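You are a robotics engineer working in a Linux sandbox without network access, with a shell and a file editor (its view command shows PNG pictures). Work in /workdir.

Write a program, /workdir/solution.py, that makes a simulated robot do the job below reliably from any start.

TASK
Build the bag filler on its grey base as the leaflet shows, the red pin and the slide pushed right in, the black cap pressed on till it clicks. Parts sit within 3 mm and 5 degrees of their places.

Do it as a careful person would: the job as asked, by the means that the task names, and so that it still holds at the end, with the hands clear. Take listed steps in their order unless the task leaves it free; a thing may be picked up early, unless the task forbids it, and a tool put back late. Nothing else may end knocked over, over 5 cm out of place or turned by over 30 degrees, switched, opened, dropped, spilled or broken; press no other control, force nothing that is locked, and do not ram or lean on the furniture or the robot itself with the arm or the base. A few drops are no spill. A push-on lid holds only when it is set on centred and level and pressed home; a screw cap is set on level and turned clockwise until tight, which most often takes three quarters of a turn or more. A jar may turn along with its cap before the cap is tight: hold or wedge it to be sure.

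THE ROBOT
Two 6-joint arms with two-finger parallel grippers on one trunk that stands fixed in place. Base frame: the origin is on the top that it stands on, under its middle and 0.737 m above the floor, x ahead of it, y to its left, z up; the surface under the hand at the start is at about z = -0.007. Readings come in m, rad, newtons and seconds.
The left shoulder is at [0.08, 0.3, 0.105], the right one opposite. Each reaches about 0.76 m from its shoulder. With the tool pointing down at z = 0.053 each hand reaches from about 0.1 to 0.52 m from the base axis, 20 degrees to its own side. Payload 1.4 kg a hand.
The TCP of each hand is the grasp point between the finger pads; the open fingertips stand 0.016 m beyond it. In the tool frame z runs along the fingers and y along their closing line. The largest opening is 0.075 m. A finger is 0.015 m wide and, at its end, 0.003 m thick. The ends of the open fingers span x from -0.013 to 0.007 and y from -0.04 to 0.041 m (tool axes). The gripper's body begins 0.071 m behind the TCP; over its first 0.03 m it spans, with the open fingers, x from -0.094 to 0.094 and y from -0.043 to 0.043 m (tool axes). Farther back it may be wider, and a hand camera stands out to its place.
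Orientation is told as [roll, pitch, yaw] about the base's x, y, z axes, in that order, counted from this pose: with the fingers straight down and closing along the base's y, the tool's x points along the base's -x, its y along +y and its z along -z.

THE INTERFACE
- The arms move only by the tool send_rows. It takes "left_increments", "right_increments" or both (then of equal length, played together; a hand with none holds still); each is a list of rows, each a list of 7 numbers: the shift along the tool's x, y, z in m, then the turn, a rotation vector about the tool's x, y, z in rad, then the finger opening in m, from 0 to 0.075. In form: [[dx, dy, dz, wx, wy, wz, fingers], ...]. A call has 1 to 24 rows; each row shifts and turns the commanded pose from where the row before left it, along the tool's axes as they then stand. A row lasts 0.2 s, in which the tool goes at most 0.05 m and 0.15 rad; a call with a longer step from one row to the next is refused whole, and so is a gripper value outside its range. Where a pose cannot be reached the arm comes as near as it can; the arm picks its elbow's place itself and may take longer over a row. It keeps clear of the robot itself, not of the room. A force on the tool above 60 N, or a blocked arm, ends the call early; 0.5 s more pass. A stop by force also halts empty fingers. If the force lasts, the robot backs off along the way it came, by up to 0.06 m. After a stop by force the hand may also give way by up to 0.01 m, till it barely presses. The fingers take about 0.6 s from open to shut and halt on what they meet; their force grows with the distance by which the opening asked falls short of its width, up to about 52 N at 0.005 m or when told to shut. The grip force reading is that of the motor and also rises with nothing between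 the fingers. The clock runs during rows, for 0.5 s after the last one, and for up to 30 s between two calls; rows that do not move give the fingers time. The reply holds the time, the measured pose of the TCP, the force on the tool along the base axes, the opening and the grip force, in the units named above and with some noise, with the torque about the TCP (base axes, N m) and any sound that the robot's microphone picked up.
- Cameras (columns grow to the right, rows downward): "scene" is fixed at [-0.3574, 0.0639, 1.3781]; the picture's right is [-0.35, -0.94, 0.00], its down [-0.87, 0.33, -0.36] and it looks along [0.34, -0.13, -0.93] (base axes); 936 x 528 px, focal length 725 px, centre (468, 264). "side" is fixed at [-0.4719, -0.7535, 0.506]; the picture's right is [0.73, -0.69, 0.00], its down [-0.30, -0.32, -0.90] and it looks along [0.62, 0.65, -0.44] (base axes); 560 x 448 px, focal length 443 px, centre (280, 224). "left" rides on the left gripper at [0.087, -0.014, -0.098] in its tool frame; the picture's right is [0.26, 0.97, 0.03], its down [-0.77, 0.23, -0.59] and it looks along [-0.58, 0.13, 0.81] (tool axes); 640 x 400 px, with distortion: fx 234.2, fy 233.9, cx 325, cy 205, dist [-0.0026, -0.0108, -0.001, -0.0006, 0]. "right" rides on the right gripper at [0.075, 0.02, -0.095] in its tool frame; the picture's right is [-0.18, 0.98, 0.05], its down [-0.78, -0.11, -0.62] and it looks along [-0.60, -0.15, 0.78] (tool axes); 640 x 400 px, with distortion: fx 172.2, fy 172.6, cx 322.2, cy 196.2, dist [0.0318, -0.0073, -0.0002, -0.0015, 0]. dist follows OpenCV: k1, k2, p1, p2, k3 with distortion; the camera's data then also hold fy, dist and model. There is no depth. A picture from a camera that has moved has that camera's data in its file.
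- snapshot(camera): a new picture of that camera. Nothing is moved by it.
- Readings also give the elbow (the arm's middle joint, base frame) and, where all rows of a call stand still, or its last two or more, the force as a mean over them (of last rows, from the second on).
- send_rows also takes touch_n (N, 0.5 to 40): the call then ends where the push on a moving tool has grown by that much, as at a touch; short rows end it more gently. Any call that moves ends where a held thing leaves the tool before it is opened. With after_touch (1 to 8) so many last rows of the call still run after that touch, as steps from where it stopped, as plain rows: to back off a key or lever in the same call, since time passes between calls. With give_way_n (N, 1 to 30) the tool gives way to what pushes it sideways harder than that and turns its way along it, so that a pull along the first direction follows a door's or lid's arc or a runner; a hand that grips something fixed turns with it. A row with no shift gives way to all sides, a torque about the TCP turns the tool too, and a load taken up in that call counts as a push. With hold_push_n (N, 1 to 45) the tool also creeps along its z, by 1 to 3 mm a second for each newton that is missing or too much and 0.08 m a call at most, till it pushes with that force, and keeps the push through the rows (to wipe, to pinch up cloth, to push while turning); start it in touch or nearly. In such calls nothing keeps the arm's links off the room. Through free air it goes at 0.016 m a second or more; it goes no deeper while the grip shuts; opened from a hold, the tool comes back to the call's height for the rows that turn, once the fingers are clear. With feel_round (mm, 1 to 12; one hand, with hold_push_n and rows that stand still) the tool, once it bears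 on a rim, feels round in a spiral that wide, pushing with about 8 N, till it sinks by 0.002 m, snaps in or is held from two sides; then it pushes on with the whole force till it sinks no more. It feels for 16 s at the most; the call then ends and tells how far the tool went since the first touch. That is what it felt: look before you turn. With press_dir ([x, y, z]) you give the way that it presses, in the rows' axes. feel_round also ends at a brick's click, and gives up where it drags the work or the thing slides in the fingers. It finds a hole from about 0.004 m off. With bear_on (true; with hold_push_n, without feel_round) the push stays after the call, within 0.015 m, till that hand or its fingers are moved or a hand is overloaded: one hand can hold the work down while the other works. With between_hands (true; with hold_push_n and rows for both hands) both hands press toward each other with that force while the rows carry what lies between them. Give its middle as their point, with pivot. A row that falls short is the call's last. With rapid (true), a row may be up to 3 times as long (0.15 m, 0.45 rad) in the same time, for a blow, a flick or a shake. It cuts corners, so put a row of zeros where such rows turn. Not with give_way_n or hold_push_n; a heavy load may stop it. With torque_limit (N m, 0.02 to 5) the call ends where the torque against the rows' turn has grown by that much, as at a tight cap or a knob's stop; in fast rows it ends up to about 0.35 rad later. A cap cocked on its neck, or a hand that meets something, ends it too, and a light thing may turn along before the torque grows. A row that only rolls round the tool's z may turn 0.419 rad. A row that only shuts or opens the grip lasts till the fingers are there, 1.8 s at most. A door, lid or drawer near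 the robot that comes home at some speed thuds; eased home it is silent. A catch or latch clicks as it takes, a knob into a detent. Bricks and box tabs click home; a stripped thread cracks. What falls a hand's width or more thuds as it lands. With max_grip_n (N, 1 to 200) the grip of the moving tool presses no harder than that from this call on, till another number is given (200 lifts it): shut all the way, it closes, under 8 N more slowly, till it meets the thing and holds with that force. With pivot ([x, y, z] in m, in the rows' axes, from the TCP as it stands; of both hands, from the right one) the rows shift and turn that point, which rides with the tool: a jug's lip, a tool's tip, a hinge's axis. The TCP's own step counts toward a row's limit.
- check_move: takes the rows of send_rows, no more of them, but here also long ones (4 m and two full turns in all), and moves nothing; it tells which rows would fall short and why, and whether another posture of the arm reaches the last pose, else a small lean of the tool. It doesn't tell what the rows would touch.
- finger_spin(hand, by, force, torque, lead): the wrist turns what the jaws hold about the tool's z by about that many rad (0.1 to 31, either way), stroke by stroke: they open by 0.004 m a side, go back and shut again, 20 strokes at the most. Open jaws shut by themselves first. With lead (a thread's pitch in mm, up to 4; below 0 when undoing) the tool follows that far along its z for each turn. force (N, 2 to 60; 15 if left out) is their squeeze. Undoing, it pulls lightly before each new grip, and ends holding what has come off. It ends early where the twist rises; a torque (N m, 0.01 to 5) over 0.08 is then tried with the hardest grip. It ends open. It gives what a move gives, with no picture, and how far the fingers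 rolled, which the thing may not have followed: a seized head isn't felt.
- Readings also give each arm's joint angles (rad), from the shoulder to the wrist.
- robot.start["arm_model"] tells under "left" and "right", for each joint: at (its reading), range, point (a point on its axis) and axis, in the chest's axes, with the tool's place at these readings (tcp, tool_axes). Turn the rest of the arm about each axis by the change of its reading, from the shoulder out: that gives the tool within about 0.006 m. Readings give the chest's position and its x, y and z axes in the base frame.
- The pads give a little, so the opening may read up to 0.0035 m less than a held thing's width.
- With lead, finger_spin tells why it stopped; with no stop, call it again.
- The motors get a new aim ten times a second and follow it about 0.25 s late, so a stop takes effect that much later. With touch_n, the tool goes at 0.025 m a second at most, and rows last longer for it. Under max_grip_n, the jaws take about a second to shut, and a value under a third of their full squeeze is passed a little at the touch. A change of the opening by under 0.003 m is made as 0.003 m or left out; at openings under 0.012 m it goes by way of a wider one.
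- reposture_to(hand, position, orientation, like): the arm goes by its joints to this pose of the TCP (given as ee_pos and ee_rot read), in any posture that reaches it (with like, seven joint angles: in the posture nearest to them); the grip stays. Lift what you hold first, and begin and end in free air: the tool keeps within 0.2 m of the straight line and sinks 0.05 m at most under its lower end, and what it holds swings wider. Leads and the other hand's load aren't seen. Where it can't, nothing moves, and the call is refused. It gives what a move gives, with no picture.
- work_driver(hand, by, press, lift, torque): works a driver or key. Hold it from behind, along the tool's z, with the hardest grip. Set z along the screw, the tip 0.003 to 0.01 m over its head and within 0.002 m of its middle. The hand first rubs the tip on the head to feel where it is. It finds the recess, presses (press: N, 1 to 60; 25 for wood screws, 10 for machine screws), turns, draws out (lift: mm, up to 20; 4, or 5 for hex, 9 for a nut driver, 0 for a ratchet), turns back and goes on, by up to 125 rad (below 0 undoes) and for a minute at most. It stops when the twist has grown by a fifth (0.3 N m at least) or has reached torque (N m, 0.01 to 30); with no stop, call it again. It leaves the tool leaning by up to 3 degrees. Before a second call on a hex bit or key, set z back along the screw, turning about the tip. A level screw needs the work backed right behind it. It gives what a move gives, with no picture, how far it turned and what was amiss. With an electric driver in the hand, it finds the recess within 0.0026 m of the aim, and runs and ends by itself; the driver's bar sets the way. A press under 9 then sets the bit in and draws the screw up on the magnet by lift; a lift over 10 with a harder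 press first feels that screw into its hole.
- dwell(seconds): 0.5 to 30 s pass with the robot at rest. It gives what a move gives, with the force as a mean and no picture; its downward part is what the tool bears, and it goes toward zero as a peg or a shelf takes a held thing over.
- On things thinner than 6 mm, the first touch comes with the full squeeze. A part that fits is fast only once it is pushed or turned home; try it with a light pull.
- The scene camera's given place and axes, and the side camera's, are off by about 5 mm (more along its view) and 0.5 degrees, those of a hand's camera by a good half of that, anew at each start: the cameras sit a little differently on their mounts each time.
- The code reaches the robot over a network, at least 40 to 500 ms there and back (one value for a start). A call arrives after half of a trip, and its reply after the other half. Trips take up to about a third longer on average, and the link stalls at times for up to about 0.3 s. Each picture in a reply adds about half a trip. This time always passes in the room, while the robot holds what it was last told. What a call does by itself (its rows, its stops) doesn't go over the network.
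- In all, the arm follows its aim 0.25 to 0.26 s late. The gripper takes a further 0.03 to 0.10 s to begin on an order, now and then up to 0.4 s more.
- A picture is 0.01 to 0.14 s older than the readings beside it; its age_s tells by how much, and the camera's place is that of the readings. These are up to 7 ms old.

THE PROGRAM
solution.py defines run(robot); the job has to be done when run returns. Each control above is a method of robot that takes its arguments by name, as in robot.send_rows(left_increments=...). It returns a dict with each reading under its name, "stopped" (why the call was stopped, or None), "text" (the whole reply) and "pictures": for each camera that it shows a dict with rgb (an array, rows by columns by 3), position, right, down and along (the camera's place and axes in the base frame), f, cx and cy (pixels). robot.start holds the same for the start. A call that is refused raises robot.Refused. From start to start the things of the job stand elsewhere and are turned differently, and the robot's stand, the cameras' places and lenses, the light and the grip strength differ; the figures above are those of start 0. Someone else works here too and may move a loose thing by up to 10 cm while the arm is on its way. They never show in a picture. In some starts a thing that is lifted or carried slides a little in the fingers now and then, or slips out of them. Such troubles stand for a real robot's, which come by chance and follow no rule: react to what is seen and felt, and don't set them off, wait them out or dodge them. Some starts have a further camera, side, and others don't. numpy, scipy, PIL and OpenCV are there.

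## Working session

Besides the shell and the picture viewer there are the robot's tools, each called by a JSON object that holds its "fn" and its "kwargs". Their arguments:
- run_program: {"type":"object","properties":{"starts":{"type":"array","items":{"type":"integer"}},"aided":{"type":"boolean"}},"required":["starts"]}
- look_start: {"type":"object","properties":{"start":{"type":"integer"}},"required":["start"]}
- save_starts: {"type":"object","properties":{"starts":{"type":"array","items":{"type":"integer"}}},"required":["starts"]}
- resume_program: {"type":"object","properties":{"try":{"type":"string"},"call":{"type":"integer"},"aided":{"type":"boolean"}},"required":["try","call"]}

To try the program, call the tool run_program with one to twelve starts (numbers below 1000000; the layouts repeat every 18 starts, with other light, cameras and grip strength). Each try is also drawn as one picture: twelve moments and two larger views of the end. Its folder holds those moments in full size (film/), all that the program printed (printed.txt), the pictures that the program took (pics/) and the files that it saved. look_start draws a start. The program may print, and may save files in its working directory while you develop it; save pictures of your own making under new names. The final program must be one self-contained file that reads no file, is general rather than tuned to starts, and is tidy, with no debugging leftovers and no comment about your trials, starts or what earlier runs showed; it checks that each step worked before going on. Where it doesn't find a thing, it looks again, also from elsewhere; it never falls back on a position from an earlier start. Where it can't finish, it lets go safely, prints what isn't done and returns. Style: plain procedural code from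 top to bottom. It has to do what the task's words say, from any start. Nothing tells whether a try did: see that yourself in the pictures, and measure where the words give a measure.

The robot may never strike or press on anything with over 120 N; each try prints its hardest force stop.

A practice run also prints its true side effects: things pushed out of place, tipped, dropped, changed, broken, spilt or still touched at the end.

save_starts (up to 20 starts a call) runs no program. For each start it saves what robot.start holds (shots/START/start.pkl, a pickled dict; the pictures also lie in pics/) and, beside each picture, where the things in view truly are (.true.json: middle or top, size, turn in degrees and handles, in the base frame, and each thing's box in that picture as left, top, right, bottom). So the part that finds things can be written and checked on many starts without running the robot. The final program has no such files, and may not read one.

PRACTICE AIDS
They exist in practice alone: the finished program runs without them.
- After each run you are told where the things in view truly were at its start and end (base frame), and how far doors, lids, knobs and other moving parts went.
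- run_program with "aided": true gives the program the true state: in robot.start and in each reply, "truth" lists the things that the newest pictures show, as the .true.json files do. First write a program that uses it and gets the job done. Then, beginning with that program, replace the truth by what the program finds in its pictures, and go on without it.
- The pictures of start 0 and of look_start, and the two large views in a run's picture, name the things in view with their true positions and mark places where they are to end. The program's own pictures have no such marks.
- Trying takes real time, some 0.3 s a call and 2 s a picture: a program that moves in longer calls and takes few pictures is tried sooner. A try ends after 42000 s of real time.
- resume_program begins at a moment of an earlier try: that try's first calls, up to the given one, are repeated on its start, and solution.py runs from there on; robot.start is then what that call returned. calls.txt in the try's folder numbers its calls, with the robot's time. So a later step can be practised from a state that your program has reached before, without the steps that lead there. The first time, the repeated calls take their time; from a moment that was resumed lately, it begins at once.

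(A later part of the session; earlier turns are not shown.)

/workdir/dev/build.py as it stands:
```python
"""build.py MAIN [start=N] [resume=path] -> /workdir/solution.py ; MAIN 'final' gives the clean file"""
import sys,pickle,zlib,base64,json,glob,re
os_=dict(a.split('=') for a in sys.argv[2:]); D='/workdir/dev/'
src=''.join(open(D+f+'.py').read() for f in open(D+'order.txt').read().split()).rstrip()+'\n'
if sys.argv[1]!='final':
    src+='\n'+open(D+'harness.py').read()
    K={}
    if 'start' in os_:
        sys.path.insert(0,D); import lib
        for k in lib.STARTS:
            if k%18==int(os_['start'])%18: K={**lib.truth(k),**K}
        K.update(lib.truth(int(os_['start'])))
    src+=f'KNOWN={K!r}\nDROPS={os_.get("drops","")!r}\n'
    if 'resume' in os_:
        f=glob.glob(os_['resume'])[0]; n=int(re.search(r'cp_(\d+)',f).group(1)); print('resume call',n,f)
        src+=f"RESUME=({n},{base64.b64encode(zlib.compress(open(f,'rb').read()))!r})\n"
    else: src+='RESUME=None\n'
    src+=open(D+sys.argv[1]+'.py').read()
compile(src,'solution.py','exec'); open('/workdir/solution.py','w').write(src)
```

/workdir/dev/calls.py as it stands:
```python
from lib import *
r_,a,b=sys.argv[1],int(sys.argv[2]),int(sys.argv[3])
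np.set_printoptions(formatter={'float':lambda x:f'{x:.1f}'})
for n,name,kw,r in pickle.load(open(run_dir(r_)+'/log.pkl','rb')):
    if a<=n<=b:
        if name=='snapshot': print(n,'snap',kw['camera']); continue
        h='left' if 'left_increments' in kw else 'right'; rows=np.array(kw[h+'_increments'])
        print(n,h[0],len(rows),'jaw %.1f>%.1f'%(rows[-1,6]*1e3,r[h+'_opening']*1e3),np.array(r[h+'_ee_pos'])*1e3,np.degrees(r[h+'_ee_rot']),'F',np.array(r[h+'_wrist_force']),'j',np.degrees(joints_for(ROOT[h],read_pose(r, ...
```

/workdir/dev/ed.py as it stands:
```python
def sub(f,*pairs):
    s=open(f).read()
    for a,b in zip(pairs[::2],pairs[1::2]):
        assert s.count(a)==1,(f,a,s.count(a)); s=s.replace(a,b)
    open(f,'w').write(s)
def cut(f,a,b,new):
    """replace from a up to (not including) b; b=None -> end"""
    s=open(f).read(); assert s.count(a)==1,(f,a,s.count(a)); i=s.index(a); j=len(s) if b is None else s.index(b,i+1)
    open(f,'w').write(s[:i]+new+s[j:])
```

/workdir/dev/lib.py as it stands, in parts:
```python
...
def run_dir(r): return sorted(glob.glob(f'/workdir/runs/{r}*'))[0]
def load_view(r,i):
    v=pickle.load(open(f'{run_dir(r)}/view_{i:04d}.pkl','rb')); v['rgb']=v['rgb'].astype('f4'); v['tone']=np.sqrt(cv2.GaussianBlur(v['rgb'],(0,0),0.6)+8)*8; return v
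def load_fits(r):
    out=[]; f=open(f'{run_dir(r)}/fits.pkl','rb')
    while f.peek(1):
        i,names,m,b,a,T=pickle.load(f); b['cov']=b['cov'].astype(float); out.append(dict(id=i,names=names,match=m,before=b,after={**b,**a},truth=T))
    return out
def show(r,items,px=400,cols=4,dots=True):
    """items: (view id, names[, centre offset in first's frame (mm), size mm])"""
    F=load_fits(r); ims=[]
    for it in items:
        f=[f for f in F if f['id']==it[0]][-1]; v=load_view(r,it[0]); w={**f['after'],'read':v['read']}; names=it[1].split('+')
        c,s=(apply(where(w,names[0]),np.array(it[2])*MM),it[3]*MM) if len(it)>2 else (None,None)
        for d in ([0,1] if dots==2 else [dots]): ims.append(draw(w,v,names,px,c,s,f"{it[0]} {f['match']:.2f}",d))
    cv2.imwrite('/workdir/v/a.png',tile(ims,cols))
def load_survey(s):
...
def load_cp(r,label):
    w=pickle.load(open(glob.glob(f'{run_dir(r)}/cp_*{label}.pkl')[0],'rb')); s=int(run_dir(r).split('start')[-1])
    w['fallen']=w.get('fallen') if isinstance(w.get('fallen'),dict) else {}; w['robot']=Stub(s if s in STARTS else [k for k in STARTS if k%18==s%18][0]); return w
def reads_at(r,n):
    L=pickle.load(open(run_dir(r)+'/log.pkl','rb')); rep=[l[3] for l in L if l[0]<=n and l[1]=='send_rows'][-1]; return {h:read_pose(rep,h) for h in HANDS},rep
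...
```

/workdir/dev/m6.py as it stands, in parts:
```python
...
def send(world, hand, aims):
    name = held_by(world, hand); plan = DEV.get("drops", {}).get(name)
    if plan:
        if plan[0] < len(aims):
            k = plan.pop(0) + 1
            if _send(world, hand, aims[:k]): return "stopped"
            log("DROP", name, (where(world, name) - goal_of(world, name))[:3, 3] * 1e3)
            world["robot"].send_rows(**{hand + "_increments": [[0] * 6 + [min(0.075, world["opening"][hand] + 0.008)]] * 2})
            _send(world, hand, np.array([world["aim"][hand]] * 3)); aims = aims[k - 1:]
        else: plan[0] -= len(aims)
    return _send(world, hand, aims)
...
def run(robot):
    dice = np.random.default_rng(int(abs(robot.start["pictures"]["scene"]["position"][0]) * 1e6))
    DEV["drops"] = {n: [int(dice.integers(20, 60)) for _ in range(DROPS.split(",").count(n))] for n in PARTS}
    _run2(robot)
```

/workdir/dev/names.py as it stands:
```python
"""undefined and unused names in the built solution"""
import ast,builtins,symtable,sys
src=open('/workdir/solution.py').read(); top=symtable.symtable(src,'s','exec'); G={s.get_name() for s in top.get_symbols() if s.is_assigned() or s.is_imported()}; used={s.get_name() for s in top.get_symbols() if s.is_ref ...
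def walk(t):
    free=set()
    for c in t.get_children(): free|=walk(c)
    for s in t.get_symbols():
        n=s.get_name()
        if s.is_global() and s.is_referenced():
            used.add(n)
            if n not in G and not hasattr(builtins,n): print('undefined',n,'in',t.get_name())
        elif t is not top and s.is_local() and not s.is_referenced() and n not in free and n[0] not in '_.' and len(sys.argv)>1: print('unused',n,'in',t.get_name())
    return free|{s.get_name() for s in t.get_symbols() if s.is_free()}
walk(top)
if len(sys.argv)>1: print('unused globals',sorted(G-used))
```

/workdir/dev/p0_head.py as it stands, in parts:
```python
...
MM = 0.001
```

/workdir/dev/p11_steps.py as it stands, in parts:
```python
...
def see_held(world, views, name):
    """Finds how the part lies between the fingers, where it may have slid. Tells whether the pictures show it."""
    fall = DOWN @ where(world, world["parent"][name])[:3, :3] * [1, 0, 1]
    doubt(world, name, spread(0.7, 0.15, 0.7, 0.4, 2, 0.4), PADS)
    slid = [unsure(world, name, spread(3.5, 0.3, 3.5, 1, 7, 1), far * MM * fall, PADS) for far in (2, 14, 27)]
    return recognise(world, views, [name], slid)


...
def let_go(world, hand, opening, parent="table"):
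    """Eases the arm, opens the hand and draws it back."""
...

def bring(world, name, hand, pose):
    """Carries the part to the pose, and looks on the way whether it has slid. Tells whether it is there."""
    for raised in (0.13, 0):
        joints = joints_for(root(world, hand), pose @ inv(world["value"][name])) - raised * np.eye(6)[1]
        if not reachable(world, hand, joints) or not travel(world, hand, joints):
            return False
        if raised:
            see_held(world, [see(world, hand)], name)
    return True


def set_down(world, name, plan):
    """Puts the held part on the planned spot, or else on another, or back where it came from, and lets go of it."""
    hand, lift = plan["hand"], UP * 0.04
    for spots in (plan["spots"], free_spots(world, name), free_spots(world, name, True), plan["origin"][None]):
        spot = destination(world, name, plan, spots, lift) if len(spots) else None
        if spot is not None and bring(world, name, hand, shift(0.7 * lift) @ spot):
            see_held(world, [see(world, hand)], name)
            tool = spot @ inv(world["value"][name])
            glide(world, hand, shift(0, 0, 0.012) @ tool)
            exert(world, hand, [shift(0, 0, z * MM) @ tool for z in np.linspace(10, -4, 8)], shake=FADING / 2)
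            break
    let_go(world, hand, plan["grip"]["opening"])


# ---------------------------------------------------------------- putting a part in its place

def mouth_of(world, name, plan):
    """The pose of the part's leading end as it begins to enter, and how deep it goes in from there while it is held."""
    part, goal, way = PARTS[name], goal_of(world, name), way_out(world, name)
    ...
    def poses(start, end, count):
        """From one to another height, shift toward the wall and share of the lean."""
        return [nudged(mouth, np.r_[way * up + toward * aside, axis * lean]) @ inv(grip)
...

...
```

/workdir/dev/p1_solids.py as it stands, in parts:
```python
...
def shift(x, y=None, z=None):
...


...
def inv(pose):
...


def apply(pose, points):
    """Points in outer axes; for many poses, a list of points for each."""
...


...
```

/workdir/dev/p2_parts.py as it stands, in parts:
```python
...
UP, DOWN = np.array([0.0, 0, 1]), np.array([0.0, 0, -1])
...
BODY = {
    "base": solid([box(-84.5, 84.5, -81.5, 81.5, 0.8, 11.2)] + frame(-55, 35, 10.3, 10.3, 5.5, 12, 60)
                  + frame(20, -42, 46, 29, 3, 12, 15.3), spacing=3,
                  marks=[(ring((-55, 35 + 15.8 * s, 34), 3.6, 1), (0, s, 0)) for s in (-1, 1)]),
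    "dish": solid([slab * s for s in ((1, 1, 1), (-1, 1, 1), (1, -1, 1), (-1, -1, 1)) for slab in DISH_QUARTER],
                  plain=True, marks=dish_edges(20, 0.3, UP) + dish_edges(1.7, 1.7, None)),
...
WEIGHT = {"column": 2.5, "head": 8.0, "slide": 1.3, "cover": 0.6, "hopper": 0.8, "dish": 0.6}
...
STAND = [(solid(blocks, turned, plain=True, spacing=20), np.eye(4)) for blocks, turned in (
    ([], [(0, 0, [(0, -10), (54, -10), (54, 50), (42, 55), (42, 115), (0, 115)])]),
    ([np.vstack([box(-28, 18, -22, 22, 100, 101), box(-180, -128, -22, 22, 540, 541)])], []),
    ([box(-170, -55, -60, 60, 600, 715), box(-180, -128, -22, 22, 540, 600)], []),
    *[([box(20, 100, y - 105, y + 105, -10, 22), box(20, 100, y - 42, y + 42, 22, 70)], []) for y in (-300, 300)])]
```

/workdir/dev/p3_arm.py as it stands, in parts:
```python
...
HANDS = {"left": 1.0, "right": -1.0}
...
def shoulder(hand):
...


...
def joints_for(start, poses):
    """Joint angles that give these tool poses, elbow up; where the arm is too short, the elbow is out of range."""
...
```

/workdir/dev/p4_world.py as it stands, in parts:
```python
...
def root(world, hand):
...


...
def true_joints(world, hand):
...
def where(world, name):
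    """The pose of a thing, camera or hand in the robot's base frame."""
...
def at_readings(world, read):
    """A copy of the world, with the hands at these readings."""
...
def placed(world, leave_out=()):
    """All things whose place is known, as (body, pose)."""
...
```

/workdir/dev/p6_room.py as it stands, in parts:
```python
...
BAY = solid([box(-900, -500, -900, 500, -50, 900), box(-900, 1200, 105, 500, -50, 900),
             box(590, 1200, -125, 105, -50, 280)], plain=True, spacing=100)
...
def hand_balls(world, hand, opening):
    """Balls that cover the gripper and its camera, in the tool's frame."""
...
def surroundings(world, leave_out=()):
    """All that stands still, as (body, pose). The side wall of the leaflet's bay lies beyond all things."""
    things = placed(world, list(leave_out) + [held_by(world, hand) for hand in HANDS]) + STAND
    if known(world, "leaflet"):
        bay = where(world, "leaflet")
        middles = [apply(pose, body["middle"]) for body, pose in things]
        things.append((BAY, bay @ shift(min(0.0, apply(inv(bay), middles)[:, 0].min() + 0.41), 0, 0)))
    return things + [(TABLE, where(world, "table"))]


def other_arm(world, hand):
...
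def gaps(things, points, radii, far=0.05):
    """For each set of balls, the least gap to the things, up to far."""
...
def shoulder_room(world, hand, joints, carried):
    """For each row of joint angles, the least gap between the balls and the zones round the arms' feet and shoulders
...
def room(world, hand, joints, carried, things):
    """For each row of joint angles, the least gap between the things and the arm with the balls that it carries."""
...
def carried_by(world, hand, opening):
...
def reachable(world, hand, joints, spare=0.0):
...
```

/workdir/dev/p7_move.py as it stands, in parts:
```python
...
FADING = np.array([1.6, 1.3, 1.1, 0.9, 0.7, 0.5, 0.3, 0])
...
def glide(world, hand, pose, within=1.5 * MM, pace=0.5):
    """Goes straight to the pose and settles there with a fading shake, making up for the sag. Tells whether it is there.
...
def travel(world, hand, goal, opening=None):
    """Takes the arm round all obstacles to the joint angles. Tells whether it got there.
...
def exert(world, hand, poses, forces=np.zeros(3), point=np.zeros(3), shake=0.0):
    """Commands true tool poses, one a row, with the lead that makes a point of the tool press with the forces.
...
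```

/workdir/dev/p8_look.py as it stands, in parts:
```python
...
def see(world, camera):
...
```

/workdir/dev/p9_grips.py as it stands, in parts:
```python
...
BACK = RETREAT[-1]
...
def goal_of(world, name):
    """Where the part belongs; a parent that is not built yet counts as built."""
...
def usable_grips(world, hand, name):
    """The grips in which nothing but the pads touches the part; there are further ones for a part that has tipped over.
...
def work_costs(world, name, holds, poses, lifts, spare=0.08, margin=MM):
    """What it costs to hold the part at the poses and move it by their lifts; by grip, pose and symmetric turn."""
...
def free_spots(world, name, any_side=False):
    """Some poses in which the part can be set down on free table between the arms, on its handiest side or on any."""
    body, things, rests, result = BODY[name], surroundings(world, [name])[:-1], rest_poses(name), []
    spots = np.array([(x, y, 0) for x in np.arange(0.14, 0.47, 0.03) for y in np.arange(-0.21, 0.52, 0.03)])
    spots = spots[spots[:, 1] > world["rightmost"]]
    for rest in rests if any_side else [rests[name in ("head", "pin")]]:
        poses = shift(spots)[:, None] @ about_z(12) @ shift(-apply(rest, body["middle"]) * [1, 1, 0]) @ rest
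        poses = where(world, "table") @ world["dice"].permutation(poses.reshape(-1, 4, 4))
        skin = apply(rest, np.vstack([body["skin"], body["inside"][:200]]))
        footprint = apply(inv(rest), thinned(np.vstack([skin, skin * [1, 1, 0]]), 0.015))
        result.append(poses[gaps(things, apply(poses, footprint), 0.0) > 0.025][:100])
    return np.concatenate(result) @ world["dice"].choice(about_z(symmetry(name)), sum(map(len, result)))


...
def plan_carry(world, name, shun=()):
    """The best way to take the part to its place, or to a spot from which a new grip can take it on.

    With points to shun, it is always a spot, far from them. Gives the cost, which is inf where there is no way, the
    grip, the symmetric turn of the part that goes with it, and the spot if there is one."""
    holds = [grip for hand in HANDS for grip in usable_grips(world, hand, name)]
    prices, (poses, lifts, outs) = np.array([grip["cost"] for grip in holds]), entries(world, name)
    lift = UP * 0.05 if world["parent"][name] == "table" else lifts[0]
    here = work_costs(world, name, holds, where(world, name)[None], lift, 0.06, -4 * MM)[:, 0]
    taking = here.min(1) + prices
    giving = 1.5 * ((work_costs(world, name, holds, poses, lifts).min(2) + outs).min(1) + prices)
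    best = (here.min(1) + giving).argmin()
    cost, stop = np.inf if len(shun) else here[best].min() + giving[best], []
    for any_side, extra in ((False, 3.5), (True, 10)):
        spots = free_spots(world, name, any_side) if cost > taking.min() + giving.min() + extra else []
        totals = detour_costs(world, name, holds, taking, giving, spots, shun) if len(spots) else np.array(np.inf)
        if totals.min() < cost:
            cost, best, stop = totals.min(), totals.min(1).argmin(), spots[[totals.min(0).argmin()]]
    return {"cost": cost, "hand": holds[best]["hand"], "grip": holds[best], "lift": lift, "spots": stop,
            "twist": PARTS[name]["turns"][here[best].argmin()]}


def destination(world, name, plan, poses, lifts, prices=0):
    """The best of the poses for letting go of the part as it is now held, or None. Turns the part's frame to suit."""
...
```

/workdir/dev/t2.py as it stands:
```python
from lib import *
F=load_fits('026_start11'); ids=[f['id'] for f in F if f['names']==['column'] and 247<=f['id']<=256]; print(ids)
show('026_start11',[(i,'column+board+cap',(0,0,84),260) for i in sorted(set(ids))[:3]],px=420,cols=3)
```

```bash
cd /workdir/dev; awk -F'[][]' '$2>=161 && $2<=166 || $2>=219 && $2<=277 || $2>=348 && $2<=392' ../runs/028_start15/log.txt | grep -v "base+" | cut -c1-150
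```

```text
[161]  see r161 pin 66 67 moved [0.5 0.0 -0.1 -0.1 0.2 -5.6] err [1.3 -0.8 0.4] yaw -6.2 tilt 90.5/90
[161] pin right cost 10.0 spots 1 [-0.0 27.0 11.0] [0.0 1.0 -0.0] [0.0 -0.0 -1.0]
[219]  see l219 pin 70 73 moved [1.6 0.4 -2.6 0.1 -0.0 -1.6] err [-3.4 -0.9 0.3] yaw -1.9 tilt 89.7/90
[219] pin right cost 2.4 spots 0 [-5.9 -0.0 10.2] [-0.0 1.0 0.1] [1.0 0.0 0.0]
[225]  see r225 pin 72 68 moved [1.3 0.2 -0.9 0.4 -0.6 0.1] err [-2.0 -0.8 -1.0] yaw -1.7 tilt 90.4/90
[227]  see r227 pin 74 69 moved [0.1 0.2 -0.5 0.1 -0.1 0.0] err [-1.8 -0.6 -1.6] yaw -1.6 tilt 90.6/90
[232]  see r232 pin 76 76 78 67 moved [1.2 0.1 -0.9 0.2 -0.7 -0.1] err [-1.1 -1.1 -3.2] yaw 0.3 tilt 91.1/90
[234]  see r234 pin 77 77 76 66 moved [0.4 0.3 -0.3 -0.4 -0.1 -0.3] err [3.1 -0.2 -1.3] yaw 1.4 tilt 96.7/84
[237]  see r237 pin 58 68 67 60 moved [1.5 0.8 -1.2 -0.9 -1.1 1.4] err [3.6 1.7 -4.5] yaw 1.5 tilt 87.9/92
[237] grip won't do False
[237] set down
[240]  see r240 pin 71 72 62 62 moved [0.1 0.1 -0.1 0.2 1.2 -1.1] err [2.9 -3.6 -5.2] yaw 10.7 tilt 96.6/83
[242]  see r242 pin 66 66 66 56 moved [-0.2 0.0 0.3 -0.0 1.0 -0.2] err [1.4 -2.6 -5.4] yaw -0.7 tilt 89.8/88
[252]  see r252 pin 65 66 moved [-2.5 1.2 -1.4 0.1 -1.3 -3.3] err [0.3 -4.4 -2.9] yaw 6.2 tilt 92.0/90
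[252] pin right cost 6.4 spots 0 [-6.0 -0.0 11.0] [0.0 1.0 -0.0] [1.0 0.0 0.0]
[256]  see r256 pin 68 69 moved [0.6 0.8 -0.6 0.2 -0.1 -1.0] err [1.0 -3.1 -3.4] yaw 1.8 tilt 92.0/90
[258]  see r258 pin 64 66 moved [0.3 0.0 -0.3 0.0 0.1 -0.3] err [1.3 -3.0 -3.6] yaw 1.6 tilt 91.9/90
[262]  see r262 pin 72 72 71 62 moved [0.6 -0.8 0.1 0.0 2.7 -0.9] err [1.2 -3.6 -1.7] yaw 0.4 tilt 88.9/90
[264]  see r264 pin 73 74 74 74 moved [-0.3 -0.8 0.4 0.6 -0.0 0.5] err [0.9 1.4 1.8] yaw 13.2 tilt 98.1/82
[269]  see l269,r267 pin 62/64 66/63 65/63 33/64 moved [-2.5 -1.9 2.3 1.9 0.3 2.1] err [0.4 -1.2 -0.2] yaw 0.5 tilt 91.6/90
[271]  hover [0.2 -43.1 -0.7 0.0 0.1 0.1]
[272]  touch [-1.5 -34.0 -0.6 -0.1 0.0 -0.1]
[273]  push  [-1.8 -2.3 0.2 0.3 -0.0 -0.4] [2.6, 6.4, -2.0]
[274]  relax [-1.8 -1.6 -0.1 0.4 0.1 -0.5]
[348]  see l348 head 71 71 moved [0.2 -0.3 0.0 -0.1 0.0 -0.0] err [4.7 2.0 -1.6] yaw -0.6 tilt 14.1/15
[348] head left cost 4.1 spots 0 [0.0 104.2 57.2] [-0.0 0.4 -0.9] [-1.0 -0.0 0.0]
[353]  see l353 head 69 69 moved [-0.0 0.0 0.2 0.0 0.1 -0.0] err [4.7 2.0 -1.4] yaw -0.7 tilt 14.2/15
[355]  see l355 head 67 68 moved [0.0 -0.1 0.1 -0.0 0.1 -0.0] err [4.7 1.9 -1.2] yaw -0.7 tilt 14.2/15
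[360]  see l360 head 65 65 65 27 moved [-0.4 0.2 -0.0 0.1 0.0 0.3] err [4.1 1.8 0.3] yaw -0.4 tilt 14.2/14
[360] not brought
[360] set down
[368]  see l368 head 26 38 NOT SEEN [0.0 0.0 0.0 0.0 0.0 0.0] err [9.2 7.3 30.6] yaw -7.6 tilt 16.1/15
[369]  find head 1.27 3s [478.3 574.0 -15.8]
[371]  see l371 head 69 70 moved [-0.1 -0.6 0.4 -0.0 0.1 -0.0] err [2.5 2.0 -1.4] yaw 0.1 tilt 14.6/15
[371] head left cost 7.8 spots 0 [0.0 104.2 57.2] [-0.0 0.4 -0.9] [-1.0 -0.0 0.0]
[375]  see l375 head 69 69 moved [-0.1 -0.2 -0.0 -0.1 0.1 -0.0] err [2.4 1.9 -1.3] yaw 0.1 tilt 14.6/15
[377]  see l377 head 69 69 moved [0.0 -0.2 -0.0 -0.1 0.0 -0.0] err [2.5 1.8 -1.2] yaw 0.1 tilt 14.6/15
[382]  see l382 head 65 65 65 24 moved [-0.0 0.1 0.1 0.1 -0.0 0.1] err [3.2 2.8 0.6] yaw -0.0 tilt 14.8/15
[382] not brought
[382] set down
[390]  see l390 head 22 40 NOT SEEN [0.0 0.0 0.0 0.0 0.0 0.0] err [8.0 6.9 29.8] yaw -6.1 tilt 17.1/15
[391]  find head 1.30 2s [461.2 558.0 -15.4]
```

```bash
cd /workdir/dev; export OMP_NUM_THREADS=1 OPENBLAS_NUM_THREADS=1; cat > t.py <<'E'
from ed import *
cut('p11_steps.py','def bring','# ---------------------------------------------------------------- putting','''def bring(world, name, hand, pose):
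    """Carries the part to the pose, and looks on the way whether it has slid. Tells whether it is there."""
    for raised in (0.13, 0):
        joints = joints_for(root(world, hand), pose @ inv(world["value"][name])) - raised * np.eye(6)[1]
        there = reachable(world, hand, joints) and travel(world, hand, joints)
        if there and raised:
            see_held(world, [see(world, hand)], name)
    return there


def set_down(world, name, plan):
    """Puts the held part on the planned spot, or on another, or back where it came from, or else on what is under it."""
    hand, lift = plan["hand"], UP * 0.04
    for spots in (plan["spots"], free_spots(world, name), plan["origin"][None], free_spots(world, name, True)):
        spot = destination(world, name, plan, spots, lift) if len(spots) else None
        if spot is not None and bring(world, name, hand, shift(0.7 * lift) @ spot):
            see_held(world, [see(world, hand)], name)
            tool = spot @ inv(world["value"][name])
            glide(world, hand, shift(0, 0, 0.012) @ tool)
            exert(world, hand, [shift(0, 0, z * MM) @ tool for z in np.linspace(10, -4, 8)], shake=FADING / 2)
            break
    else:
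        for _ in range(5):
            gap = room(world, hand, true_joints(world, hand)[None], carried_by(world, hand, 0.075), surroundings(world))[0]
            glide(world, hand, shift(0, 0, -max(gap, 0)) @ where(world, hand), 5 * MM)
    let_go(world, hand, plan["grip"]["opening"])


''')
sub('p6_room.py','for body, pose in things]\n        things.append((BAY','for body, pose in placed(world) + STAND]\n        things.append((BAY')
sub('p9_grips.py','''        if totals.min() < cost:
''','''        totals = totals + any_side * WEIGHT.get(name, 0)
        if totals.min() < cost:
''')
E
python3 t.py; python3 calls.py 028_start15 158 167 | cut -c1-200; cat > t.py <<'E'
from lib import *
r='028_start15'
F=[f for f in load_fits(r) if f['id']==161][-1]
w=load_cp(r,'pin'); w.update(at_readings(F['after'],F['after']['read'])); p=plan_carry(w,'pin'); g=p['grip']; print(p['cost'],p['hand'])
w['read']=reads_at(r,164)[0]; print(true_joints(w,'left'))
for back in (BACK,np.eye(4)):
  q=joints_for(root(w,'right'),where(w,'pin')@p['twist']@g['pose']@back); B=hand_balls(w,'right',g['opening'])
  print(q,reachable(w,'right',q),[round(room(w,'right',q[None],B,[t])[0]*1e3) for t in other_arm(w,'right')],room(w,'right',q[None],B,surroundings(w))*1e3,shoulder_room(w,'right',q[None],B)*1e3)
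E
python3 t.py; sed -n 74,82p p2_parts.py
```

```text
158 snap scene
159 r 24 jaw 75.0>75.2 [133.8 164.7 165.0] [49.5 13.5 7.3] F [-1.3 -1.3 1.1] j [66 14 10 24 32 77] 
160 r 1 jaw 75.0>75.2 [135.3 167.4 169.3] [48.3 19.9 3.0] F [-3.1 -1.4 -0.9] j [65 14 10 24 33 84] 
161 snap right
162 l 16 jaw 75.0>74.4 [335.5 390.5 548.0] [-16.8 -86.8 35.9] F [0.5 0.8 4.2] j [ 17 -10 -48  61   2  -1] 
163 r 1 jaw 64.0>64.0 [134.7 166.9 170.1] [48.5 20.2 3.2] F [-1.0 -1.9 0.1] j [65 14 10 24 34 84] 
164 snap scene
165 r 3 jaw 64.0>64.0 [196.0 214.2 119.5] [54.0 32.0 16.6] F [-5.1 -5.2 -0.8] j [ 58  43 -17  33  55  74] 
166 r 1 jaw 75.0>75.2 [196.2 215.0 120.7] [54.4 31.9 16.9] F [0.2 0.0 1.1] j [ 58  44 -18  33  55  74] 
167 snap right
10.048849119895186 right
[ 0.31 -0.15 -0.85  1.11 -0.    0.  ]
[ 1.27  0.82 -0.42  0.35  0.37 -0.3 ] True [13, 13, 13, -4, -8, 13, 13, 13] [13.42] [13.42]
[ 1.3   1.01 -0.64  0.38  0.35 -0.28] True [1, 1, 1, -12, -16, 1, 1, 1] [1.02] [1.02]
ARM_LINKS = [solid([box(*sides)], plain=True, spacing=10) for sides in (
    (-40, 55, -45, 45, -110, 35), (-38, 38, -50, 50, -30, 300), (-45, 285, -44, 44, 15, 100), (-35, 118, -45, 45, -48, 98))]
STAND = [(solid(blocks, turned, plain=True, spacing=20), np.eye(4)) for blocks, turned in (
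    ([], [(0, 0, [(0, -10), (54, -10), (54, 50), (42, 55), (42, 115), (0, 115)])]),
    ([np.vstack([box(-28, 18, -22, 22, 100, 101), box(-180, -128, -22, 22, 540, 541)])], []),
    ([box(-170, -55, -60, 60, 600, 715), box(-180, -128, -22, 22, 540, 600)], []),
    *[([box(20, 100, y - 105, y + 105, -10, 22), box(20, 100, y - 42, y + 42, 22, 70)], []) for y in (-300, 300)])]
```

```bash
cd /workdir/dev; export OMP_NUM_THREADS=1 OPENBLAS_NUM_THREADS=1; cat > t.py <<'E'
from lib import *
r='028_start15'
w=load_cp(r,'pin'); n='head'
H=[g for h in HANDS for g in usable_grips(w,h,n)]
here=work_costs(w,n,H,where(w,n)[None],UP*.05,0.06,-4*MM)[:,0].min(1)+[g['cost'] for g in H]
print({h:min(c for c,g in zip(here,H) if g['hand']==h) for h in HANDS})
S=free_spots(w,n); things=surroundings(w,[n]); print(len(S))
T=(work_costs(w,n,H,S,UP*.04).min(2)+here[:,None]).min(0) if len(S) else []; print(np.sort(T)[:10])
X,Y=np.meshgrid(np.arange(.7,-.1,-.002),np.arange(.7,-.5,-.002),indexing='ij'); P=np.stack([X,Y,0*X+where(w,'table')[2,3]+.004],-1)
im=np.repeat((gaps(things[:-1],P[:,:,None],0.)>0)[...,None]*255,3,2).astype('u1').copy()
px=lambda p:(int((.7-p[1])/.002),int((.7-p[0])/.002))
for s,t in zip(S,T): cv2.circle(im,px(apply(s,BODY[n]['middle'])),3,(0,200,0) if t<99 else (0,0,255))
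sc=load_view(r,189 if os.path.exists(run_dir(r)+'/view_0189.pkl') else 188)['rgb'][100:500,50:700,::-1].astype('u1')
cv2.imwrite('/workdir/v/a.png',np.hstack([im,sc]))
ends=np.array([where(w,'pin'),goal_of(w,'pin')])[:,:3,3]
p=plan_carry(w,n,ends); print(p['cost'],p['spots'])
E
python3 t.py
```

```text
{'left': np.float64(0.17436344366818296), 'right': np.float64(inf)}
0
[]
14.765884887863976 [[[ 0.    1.   -0.    0.47]
  [-0.3  -0.   -0.95  0.52]
  [-0.95  0.    0.3   0.09]
  [ 0.    0.    0.    1.  ]]]
```

View /workdir/v/a.png

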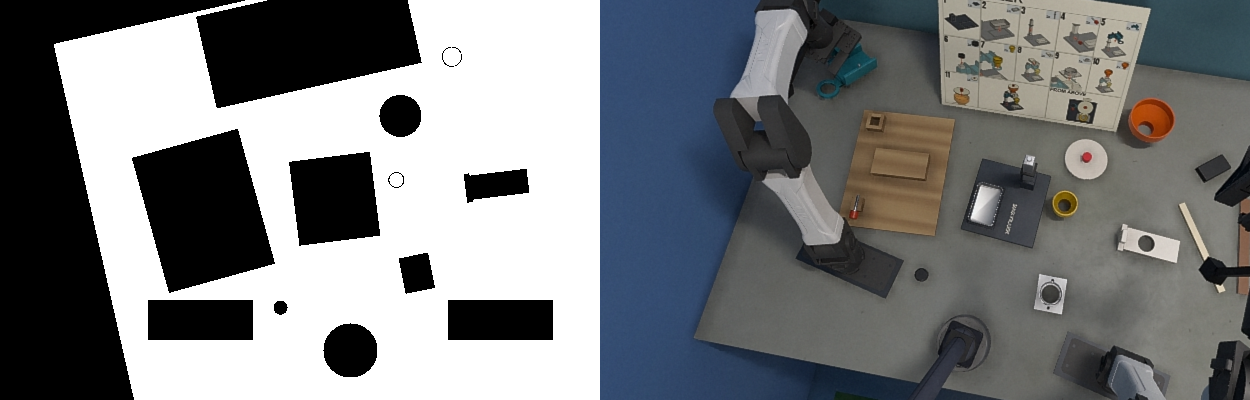

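```bash
cd /workdir/dev; export OMP_NUM_THREADS=1 OPENBLAS_NUM_THREADS=1; cp t.py t2.py; cat > t.py <<'E'
from ed import *
sub('p9_grips.py','''np.arange(0.14, 0.47, 0.03) for y in np.arange(-0.21, 0.52, 0.03)])
    spots = spots[spots[:, 1] > world["rightmost"]]''','''np.arange(0.14, 0.57, 0.03) for y in np.arange(-0.21, 0.61, 0.03)])
    spots = spots[(spots[:, 1] > world["rightmost"]) & (np.linalg.norm(np.abs(spots) - shoulder("left"), axis=1) < 0.52)]''',
'''        result.append(poses[gaps(things, apply(poses, footprint), 0.0) > 0.025][:100])
''','''        free = gaps(things, apply(poses, footprint), 0.0, 0.025)
        result.append(poses[np.argsort(-free)[:min(120, (free > 0.016).sum())]])
''',' on free table between the arms,',' on free table within reach,')
sub('m6.py','+ 0.008)]] * 2','+ 0.016)]] * 2','dice.integers(20, 60)','dice.integers(8, 34)')
E
python3 t.py; python3 t2.py; python3 build.py m6 drops=dish,column,pin,cap,spout,slide,cover,hopper,lid; python3 names.py
```

```text
{'left': np.float64(0.17436344366818296), 'right': np.float64(inf)}
106
[0.48 0.49 0.55 0.56 0.62 0.69 0.71 0.81 0.81 0.81]
5.847419092265384 [[[-1.   -0.   -0.    0.19]
  [ 0.   -0.97 -0.25  0.01]
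  [-0.   -0.25  0.97 -0.01]
  [ 0.    0.    0.    1.  ]]]
undefined lead in state
```

{"fn": "run_program", "kwargs": {"starts": [10,11,15,3,20,25], "aided": true}}

```text
start 10: the program ran to its end; ended at 1428 s after 425 calls; force stops 0; side effects: none; picture: runs/029_start10/film.png
truly, at the start (base frame, m): filler base middle [0.32, 0.288, 0.026], turned -96.0 degrees; spill dish middle [0.456, 0.297, 0.006], turned -88.0 degrees; filler column middle [0.49, 0.605, 0.088], turned 106.0 degrees; red locking pin middle [0.287, 0.628, 0.02], turned -106.0 degrees; filler head middle [0.386, 0.476, 0.036], turned 71.0 degrees; bag spout middle [0.133, 0.199, 0.023], turned 104.0 degrees; portion slide middle [0.134, 0.062, 0.017], turned 9.0 degrees; slide cover middle [0.327, 0.028, 0.007], turned 51.0 degrees; cracker hopper middle [0.43, -0.094, 0.038], turned -71.0 degrees; hopper lid middle [0.443, 0.06, 0.01], turned -174.0 degrees; column cap middle [0.136, 0.474, 0.003], turned 160.0 degrees; black arm grip middle [0.502, -0.252, 0.004], turned -65.0 degrees; brass terminal nut middle [0.265, -0.303, 0.002], turned -104.0 degrees; heating element middle [0.375, -0.442, 0.018], turned -99.0 degrees; jaw cover middle [0.267, -0.254, 0.001], turned -1.0 degrees; element board middle [0.375, -0.442, 0.008], turned -99.0 degrees
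truly, at the end (base frame, m): filler base middle [0.32, 0.288, 0.026], turned -96.0 degrees; spill dish middle [0.275, 0.273, 0.018], turned -96.0 degrees; filler column middle [0.36, 0.339, 0.092], turned 84.0 degrees; red locking pin middle [0.354, 0.34, 0.029], turned -100.0 degrees; filler head middle [0.328, 0.296, 0.125], turned -96.0 degrees; bag spout middle [0.133, 0.199, 0.023], turned 104.0 degrees; portion slide middle [0.134, 0.062, 0.017], turned 9.0 degrees; slide cover middle [0.327, 0.028, 0.007], turned 51.0 degrees; cracker hopper middle [0.43, -0.094, 0.038], turned -71.0 degrees; hopper lid middle [0.443, 0.06, 0.01], turned -174.0 degrees; column cap middle [0.136, 0.474, 0.003], turned 160.0 degrees
the dish has slipped out of the fingers
the column has slipped out of the fingers
the pin has slipped out of the fingers
not in place: head, cap, spout, slide, cover, hopper, lid

start 11: the program ran to its end; ended at 1466 s after 625 calls; force stops 0; side effects: none; picture: runs/029_start11/film.png
truly, at the start (base frame, m): filler base middle [0.291, -0.073, 0.022], turned 86.0 degrees; spill dish middle [0.445, -0.011, 0.002], turned -96.0 degrees; filler column middle [0.11, 0.182, 0.012], turned 99.0 degrees; red locking pin middle [0.236, 0.289, 0.016], turned -91.0 degrees; filler head middle [0.484, 0.419, 0.021], turned -110.0 degrees; bag spout middle [0.433, -0.311, 0.019], turned -109.0 degrees; portion slide middle [0.258, -0.374, 0.013], turned -98.0 degrees; slide cover middle [0.155, -0.203, 0.003], turned -107.0 degrees; cracker hopper middle [0.575, -0.302, 0.034], turned -92.0 degrees; hopper lid middle [0.44, -0.194, 0.006], turned -75.0 degrees; column cap middle [0.069, 0.166, -0.001], turned -155.0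 degrees; filler parts board middle [0.334, 0.218, 0.007], turned -91.0 degrees; insulating bar middle [0.329, -0.51, -0.002], turned 2.0 degrees; black arm grip middle [0.539, -0.552, 0.001], turned -126.0 degrees; jaw cover middle [0.351, -0.592, -0.003], turned 13.0 degrees; filler leaflet middle [0.615, 0.023, 0.125], turned -90.0 degrees
truly, at the end (base frame, m): 
the dish has slipped out of the fingers
the column has slipped out of the fingers
the pin has slipped out of the fingers
the cap has slipped out of the fingers
the spout has slipped out of the fingers
the slide has slipped out of the fingers
the cover has slipped out of the fingers
not in place: cover, hopper, lid

start 15: the program ran to its end; ended at 871 s after 334 calls; force stops 0; side effects: none; picture: runs/029_start15/film.png
truly, at the start (base frame, m): filler base middle [0.304, 0.033, 0.025], turned -173.0 degrees; spill dish middle [0.46, 0.066, 0.005], turned -84.0 degrees; filler column middle [0.558, 0.34, 0.079], turned -141.0 degrees; red locking pin middle [0.165, 0.334, 0.019], turned -74.0 degrees; filler head middle [0.271, 0.296, 0.035], turned -88.0 degrees; bag spout middle [0.34, -0.089, 0.022], turned 28.0 degrees; portion slide middle [0.332, -0.286, 0.016], turned -173.0 degrees; slide cover middle [0.157, -0.129, 0.006], turned -168.0 degrees; cracker hopper middle [0.585, -0.199, 0.037], turned -168.0 degrees; hopper lid middle [0.467, -0.097, 0.009], turned -77.0 degrees; column cap middle [0.089, 0.14, 0.002], turned -2.0 degrees; insulating bar middle [0.373, -0.394, 0.001], turned 41.0 degrees; filler parts board middle [0.279, 0.293, 0.01], turned -74.0 degrees; black arm grip middle [0.556, -0.372, 0.004], turned -40.0 degrees; jaw cover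 middle [0.411, -0.479, 0.0], turned 12.0 degrees; brass terminal nut middle [0.453, -0.547, 0.002], turned -119.0 degrees
truly, at the end (base frame, m): filler base middle [0.304, 0.033, 0.025], turned -173.0 degrees; spill dish middle [0.279, 0.072, 0.017], turned 8.0 degrees; filler column middle [0.363, 0.005, 0.091], turned 7.0 degrees; red locking pin middle [0.106, 0.41, 0.004], turned -9.0 degrees; filler head middle [0.145, 0.028, 0.024], turned -180.0 degrees; bag spout middle [0.34, -0.089, 0.022], turned 28.0 degrees; portion slide middle [0.332, -0.286, 0.016], turned -173.0 degrees; slide cover middle [0.157, -0.129, 0.006], turned -168.0 degrees; cracker hopper middle [0.585, -0.199, 0.037], turned -168.0 degrees; hopper lid middle [0.467, -0.097, 0.009], turned -77.0 degrees; column cap middle [0.089, 0.14, 0.002], turned -2.0 degrees
the dish has slipped out of the fingers
the column has slipped out of the fingers
the pin has slipped out of the fingers
not in place: pin, head, cap, spout, slide, cover, hopper, lid

start 3: the program ran to its end; ended at 1584 s after 678 calls; force stops 0; side effects: filler slide was dropped, not set down; filler dish was dropped, not set down; filler lid was dropped, not set down; picture: runs/029_start3/film.png
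truly, at the start (base frame, m): filler base middle [0.336, 0.051, 0.026], turned -99.0 degrees; spill dish middle [0.475, 0.08, 0.006], turned 85.0 degrees; filler column middle [0.385, 0.192, 0.08], turned -10.0 degrees; red locking pin middle [0.343, 0.396, 0.02], turned -99.0 degrees; filler head middle [0.404, 0.304, 0.036], turned -107.0 degrees; bag spout middle [0.215, -0.066, 0.023], turned -173.0 degrees; portion slide middle [0.31, -0.226, 0.017], turned 154.0 degrees; slide cover middle [0.109, 0.057, 0.007], turned -90.0 degrees; cracker hopper middle [0.543, -0.255, 0.038], turned 113.0 degrees; hopper lid middle [0.452, -0.117, 0.01], turned -101.0 degrees; column cap middle [0.261, 0.393, 0.003], turned -97.0 degrees; filler parts board middle [0.43, 0.312, 0.011], turned -99.0 degrees; insulating bar middle [0.288, -0.4, 0.002], turned 5.0 degrees; black arm grip middle [0.443, -0.461, 0.004], turned -127.0 degrees; jaw cover middle [0.192, -0.468, 0.001], turned -21.0 degrees; brass terminal nut middle [0.243, -0.569, 0.002], turned -61.0 degrees
truly, at the end (base frame, m): filler base middle [0.336, 0.05, 0.026], turned -99.0 degrees; spill dish middle [0.292, 0.038, 0.018], turned -99.0 degrees; filler column middle [0.379, 0.099, 0.092], turned 81.0 degrees; red locking pin middle [0.374, 0.1, 0.029], turned -100.0 degrees; filler head middle [0.344, 0.057, 0.124], turned -99.0 degrees; bag spout middle [0.291, 0.036, 0.092], turned -122.0 degrees; portion slide middle [0.374, 0.023, 0.145], turned -99.0 degrees; slide cover middle [0.367, 0.023, 0.157], turned 81.0 degrees; cracker hopper middle [0.367, 0.021, 0.194], turned 146.0 degrees; hopper lid middle [0.366, 0.02, 0.243], turned -8.0 degrees; column cap middle [0.379, 0.098, 0.175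], turned -151.0 degrees
the dish has slipped out of the fingers
the column has slipped out of the fingers
the pin has slipped out of the fingers
the head has slipped out of the fingers
the cap has slipped out of the fingers
the spout has slipped out of the fingers
the slide has slipped out of the fingers
the cover has slipped out of the fingers
the hopper has slipped out of the fingers
the lid has slipped out of the fingers
the bag filler is built

start 20: the program ran to its end; ended at 1736 s after 817 calls; force stops 0; side effects: none; picture: runs/029_start20/film.png
truly, at the start (base frame, m): filler base middle [0.338, 0.083, 0.026], turned -102.0 degrees; spill dish middle [0.314, -0.229, 0.006], turned 61.0 degrees; filler column middle [0.5, 0.419, 0.088], turned 123.0 degrees; red locking pin middle [0.373, 0.423, 0.02], turned -102.0 degrees; filler head middle [0.38, 0.278, 0.03], turned 170.0 degrees; bag spout middle [0.168, -0.041, 0.023], turned -120.0 degrees; portion slide middle [0.159, -0.163, 0.017], turned -170.0 degrees; slide cover middle [0.459, -0.024, 0.007], turned -105.0 degrees; cracker hopper middle [0.461, -0.285, 0.038], turned -136.0 degrees; hopper lid middle [0.352, -0.077, 0.01], turned -124.0 degrees; column cap middle [0.201, 0.366, 0.003], turned 27.0 degrees; filler parts board middle [0.455, 0.334, 0.011], turned -102.0 degrees; insulating bar middle [0.234, -0.374, 0.002], turned -20.0 degrees; black arm grip middle [0.446, -0.493, 0.004], turned -60.0 degrees; jaw cover middle [0.221, -0.436, 0.001], turned -24.0 degrees; brass terminal nut middle [0.173, -0.485, 0.002], turned -66.0 degrees
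truly, at the end (base frame, m): filler base middle [0.285, 0.108, 0.026], turned -102.0 degrees; spill dish middle [0.241, 0.097, 0.018], turned 78.0 degrees; filler column middle [0.33, 0.154, 0.092], turned 78.0 degrees; red locking pin middle [0.325, 0.156, 0.029], turned 75.0 degrees; filler head middle [0.294, 0.115, 0.125], turned -102.0 degrees; bag spout middle [0.241, 0.097, 0.093], turned -56.0 degrees; portion slide middle [0.321, 0.079, 0.145], turned -101.0 degrees; slide cover middle [0.314, 0.08, 0.157], turned -102.0 degrees; cracker hopper middle [0.314, 0.08, 0.194], turned -90.0 degrees; hopper lid middle [0.505, -0.075, 0.01], turned -159.0 degrees; column cap middle [0.33, 0.154, 0.175], turned 61.0 degrees
the dish has slipped out of the fingers
the column has slipped out of the fingers
the pin has slipped out of the fingers
the cap has slipped out of the fingers
the spout has slipped out of the fingers
the slide has slipped out of the fingers
the cover has slipped out of the fingers
the hopper has slipped out of the fingers
the lid has slipped out of the fingers
not in place: lid

start 25: the program ran to its end; ended at 2458 s after 931 calls; force stops 0; side effects: none; picture: runs/029_start25/film.png
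truly, at the start (base frame, m): filler base middle [0.29, 0.255, 0.029], turned -93.0 degrees; spill dish middle [0.453, 0.231, 0.009], turned -81.0 degrees; filler column middle [0.415, 0.33, 0.083], turned 42.0 degrees; red locking pin middle [0.19, 0.657, 0.023], turned -101.0 degrees; filler head middle [0.365, 0.606, 0.038], turned -8.0 degrees; bag spout middle [0.161, 0.183, 0.026], turned 15.0 degrees; portion slide middle [0.183, -0.08, 0.02], turned -148.0 degrees; slide cover middle [0.12, 0.059, 0.01], turned -25.0 degrees; cracker hopper middle [0.347, -0.118, 0.041], turned -96.0 degrees; hopper lid middle [0.338, 0.086, 0.013], turned -31.0 degrees; column cap middle [0.155, 0.494, 0.014], turned -1.0 degrees; black arm grip middle [0.448, -0.224, 0.007], turned -63.0 degrees; brass terminal nut middle [0.295, -0.327, 0.005], turned -96.0 degrees; jaw cover middle [0.262, -0.267, 0.004], turned -6.0 degrees; insulating bar middle [0.275, -0.207, 0.005], turned -14.0 degrees; heating element middle [0.353, -0.472, 0.021], turned -113.0 degrees
truly, at the end (base frame, m): filler base middle [0.315, 0.276, 0.029], turned -106.0 degrees; spill dish middle [0.269, 0.268, 0.021], turned 74.0 degrees; filler column middle [0.364, 0.318, 0.095], turned 74.0 degrees; red locking pin middle [0.359, 0.321, 0.032], turned 73.0 degrees; filler head middle [0.324, 0.282, 0.128], turned -106.0 degrees; bag spout middle [0.269, 0.269, 0.096], turned 141.0 degrees; portion slide middle [0.323, 0.152, 0.015], turned 68.0 degrees; slide cover middle [0.12, 0.059, 0.01], turned -25.0 degrees; cracker hopper middle [0.347, -0.118, 0.041], turned -96.0 degrees; hopper lid middle [0.339, 0.085, 0.013], turned -29.0 degrees; column cap middle [0.364, 0.317, 0.178], turned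 -47.0 degrees
the column has slipped out of the fingers
the pin has slipped out of the fingers
the cap has slipped out of the fingers
the spout has slipped out of the fingers
the slide has slipped out of the fingers
not in place: slide, cover, hopper, lid
```

```bash
cd /workdir/dev; export OMP_NUM_THREADS=1 OPENBLAS_NUM_THREADS=1; python3 moves.py '029*' | cut -c1-500; f=../runs/029_start10/log.txt; sed -n '/checkpoint head/,$p' $f | grep -v "base+" | cut -c1-140 | sed -n '1,42p'
```

```text
029_start10 
029_start11 
029_start15 215-219(pin) head [2,-3,56,0]; 219-221(pin) head [-134,-264,-5,-91]; 221-223(pin) head [-4,9,-31,0]; 223-233(pin) head [10,-10,-31,-1]; 277-284(pin) board [0,3,0,-1]
029_start20 38-40(survey) base [-53,25,0,0]; 110-114(column) head [5,6,0,-8]; 224-228(pin) head [-1,-6,0,0]; 244-249(pin) head [2,-2,51,1]; 249-251(pin) head [-158,195,-17,77]; 251-253(pin) head [-2,3,-11,0]; 253-263(pin) head [6,8,-29,0]; 637-641(lid) leaflet [15,0,0,0]
029_start25 403-410(pin) base [5,15,0,-5]; 419-426(pin) base [5,-1,0,-2]; 435-442(pin) base [4,-2,0,-1]; 453-460(pin) base [11,10,0,-6]; 691-697(spout) leaflet [6,1,0,-1]
029_start3 255-257(head) board [2,4,0,-2]; 420-424(slide) lid [3,-1,0,-1]
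[319] == checkpoint head 1076s
[323]  see l323 head 80 80 moved [-0.3 0.0 0.1 0.0 -0.0 -0.0] err [1.7 2.7 -1.7] yaw -0.0 tilt 0.4/0
[323] head left cost 5.1 spots 1 [0.0 0.0 70.0] [0.0 -0.0 -1.0] [1.0 0.0 0.0]
[328]  see l328 head 72 72 moved [-0.0 -0.0 0.0 -0.0 0.0 -0.0] err [1.7 2.7 -1.7] yaw -0.0 tilt 0.4/0
[330]  see l330 head 72 72 moved [-0.0 -0.0 0.1 -0.0 0.0 0.0] err [1.7 2.7 -1.6] yaw -0.0 tilt 0.4/0
[335]  see l335 head 70 71 70 35 moved [-0.3 0.1 0.1 0.1 0.2 0.1] err [1.4 3.3 -1.2] yaw 0.0 tilt 0.2/1
[335] set down
[337]  see l337 head 73 73 73 38 moved [-0.0 -0.1 0.3 -0.3 0.2 -0.1] err [1.1 -0.2 0.8] yaw -0.3 tilt 21.8/21
[339]  see l339 head 77 77 76 36 moved [0.0 0.1 -0.0 0.1 0.0 0.0] err [1.1 0.1 -0.2] yaw 0.2 tilt 14.2/14
[350]  see l350 head 70 71 moved [-3.3 2.2 0.0 -0.7 -0.3 1.3] err [2.3 -1.0 -0.0] yaw -0.2 tilt 15.0/15
[350] head left cost 1.6 spots 0 [25.2 -0.0 64.6] [-0.0 0.4 -0.9] [-1.0 -0.0 0.0]
[354]  see l354 head 72 72 moved [-0.5 1.4 0.5 0.3 0.4 0.1] err [2.1 0.2 0.1] yaw -0.1 tilt 14.9/15
[356]  see l356 head 73 73 moved [-0.2 0.1 0.2 0.1 0.1 0.0] err [2.0 0.3 0.2] yaw -0.0 tilt 14.8/15
[361]  see l361 head 71 71 71 30 moved [0.0 -0.0 0.6 0.1 -0.0 -0.1] err [1.9 0.0 0.5] yaw 0.2 tilt 14.8/14
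[363]  see l363 head 41 76 77 40 moved [3.2 2.4 -3.3 2.0 -2.5 0.3] err [1.4 2.1 0.2] yaw -0.1 tilt 11.8/12
[369]  see r369,l367 head 73/74 75/74 75/75 29/34 moved [0.4 -0.0 -0.3 0.0 -0.3 0.3] err [0.0 1.2 -1.0] yaw -0.4 tilt 0.7/0
[369] grip won't do False
[369] set down
[381]  see l381 head 34 32 NOT SEEN [0.0 0.0 0.0 0.0 0.0 0.0] err [-1.7 4.2 43.3] yaw -0.4 tilt 1.2/1
[382]  find head 0.00 31s [358.7 343.0 -5005.3]
[385]  find head 0.00 73s [358.7 343.0 -5005.3]
[388]  find head 0.00 80s [358.7 343.0 -5005.3]
[391]  find head 0.00 88s [358.7 343.0 -5005.3]
[394]  find head 0.00 63s [358.7 343.0 -5005.3]
[397]  find head 0.00 69s [358.7 343.0 -5005.3]
[400]  find head 0.00 81s [358.7 343.0 -5005.3]
[403]  find head 0.00 68s [358.7 343.0 -5005.3]
[406]  find head 0.00 46s [358.7 343.0 -5005.3]
[409]  find head 0.00 60s [358.7 343.0 -5005.3]
[412]  find head 0.00 70s [358.7 343.0 -5005.3]
[415]  find head 0.00 70s [358.7 343.0 -5005.3]
[418]  find head 0.00 82s [358.7 343.0 -5005.3]
[421]  find head 0.00 69s [358.7 343.0 -5005.3]
[421]  locate FAILED head
[425] == checkpoint end 2429s
[425] end 2429s 160 pics
```

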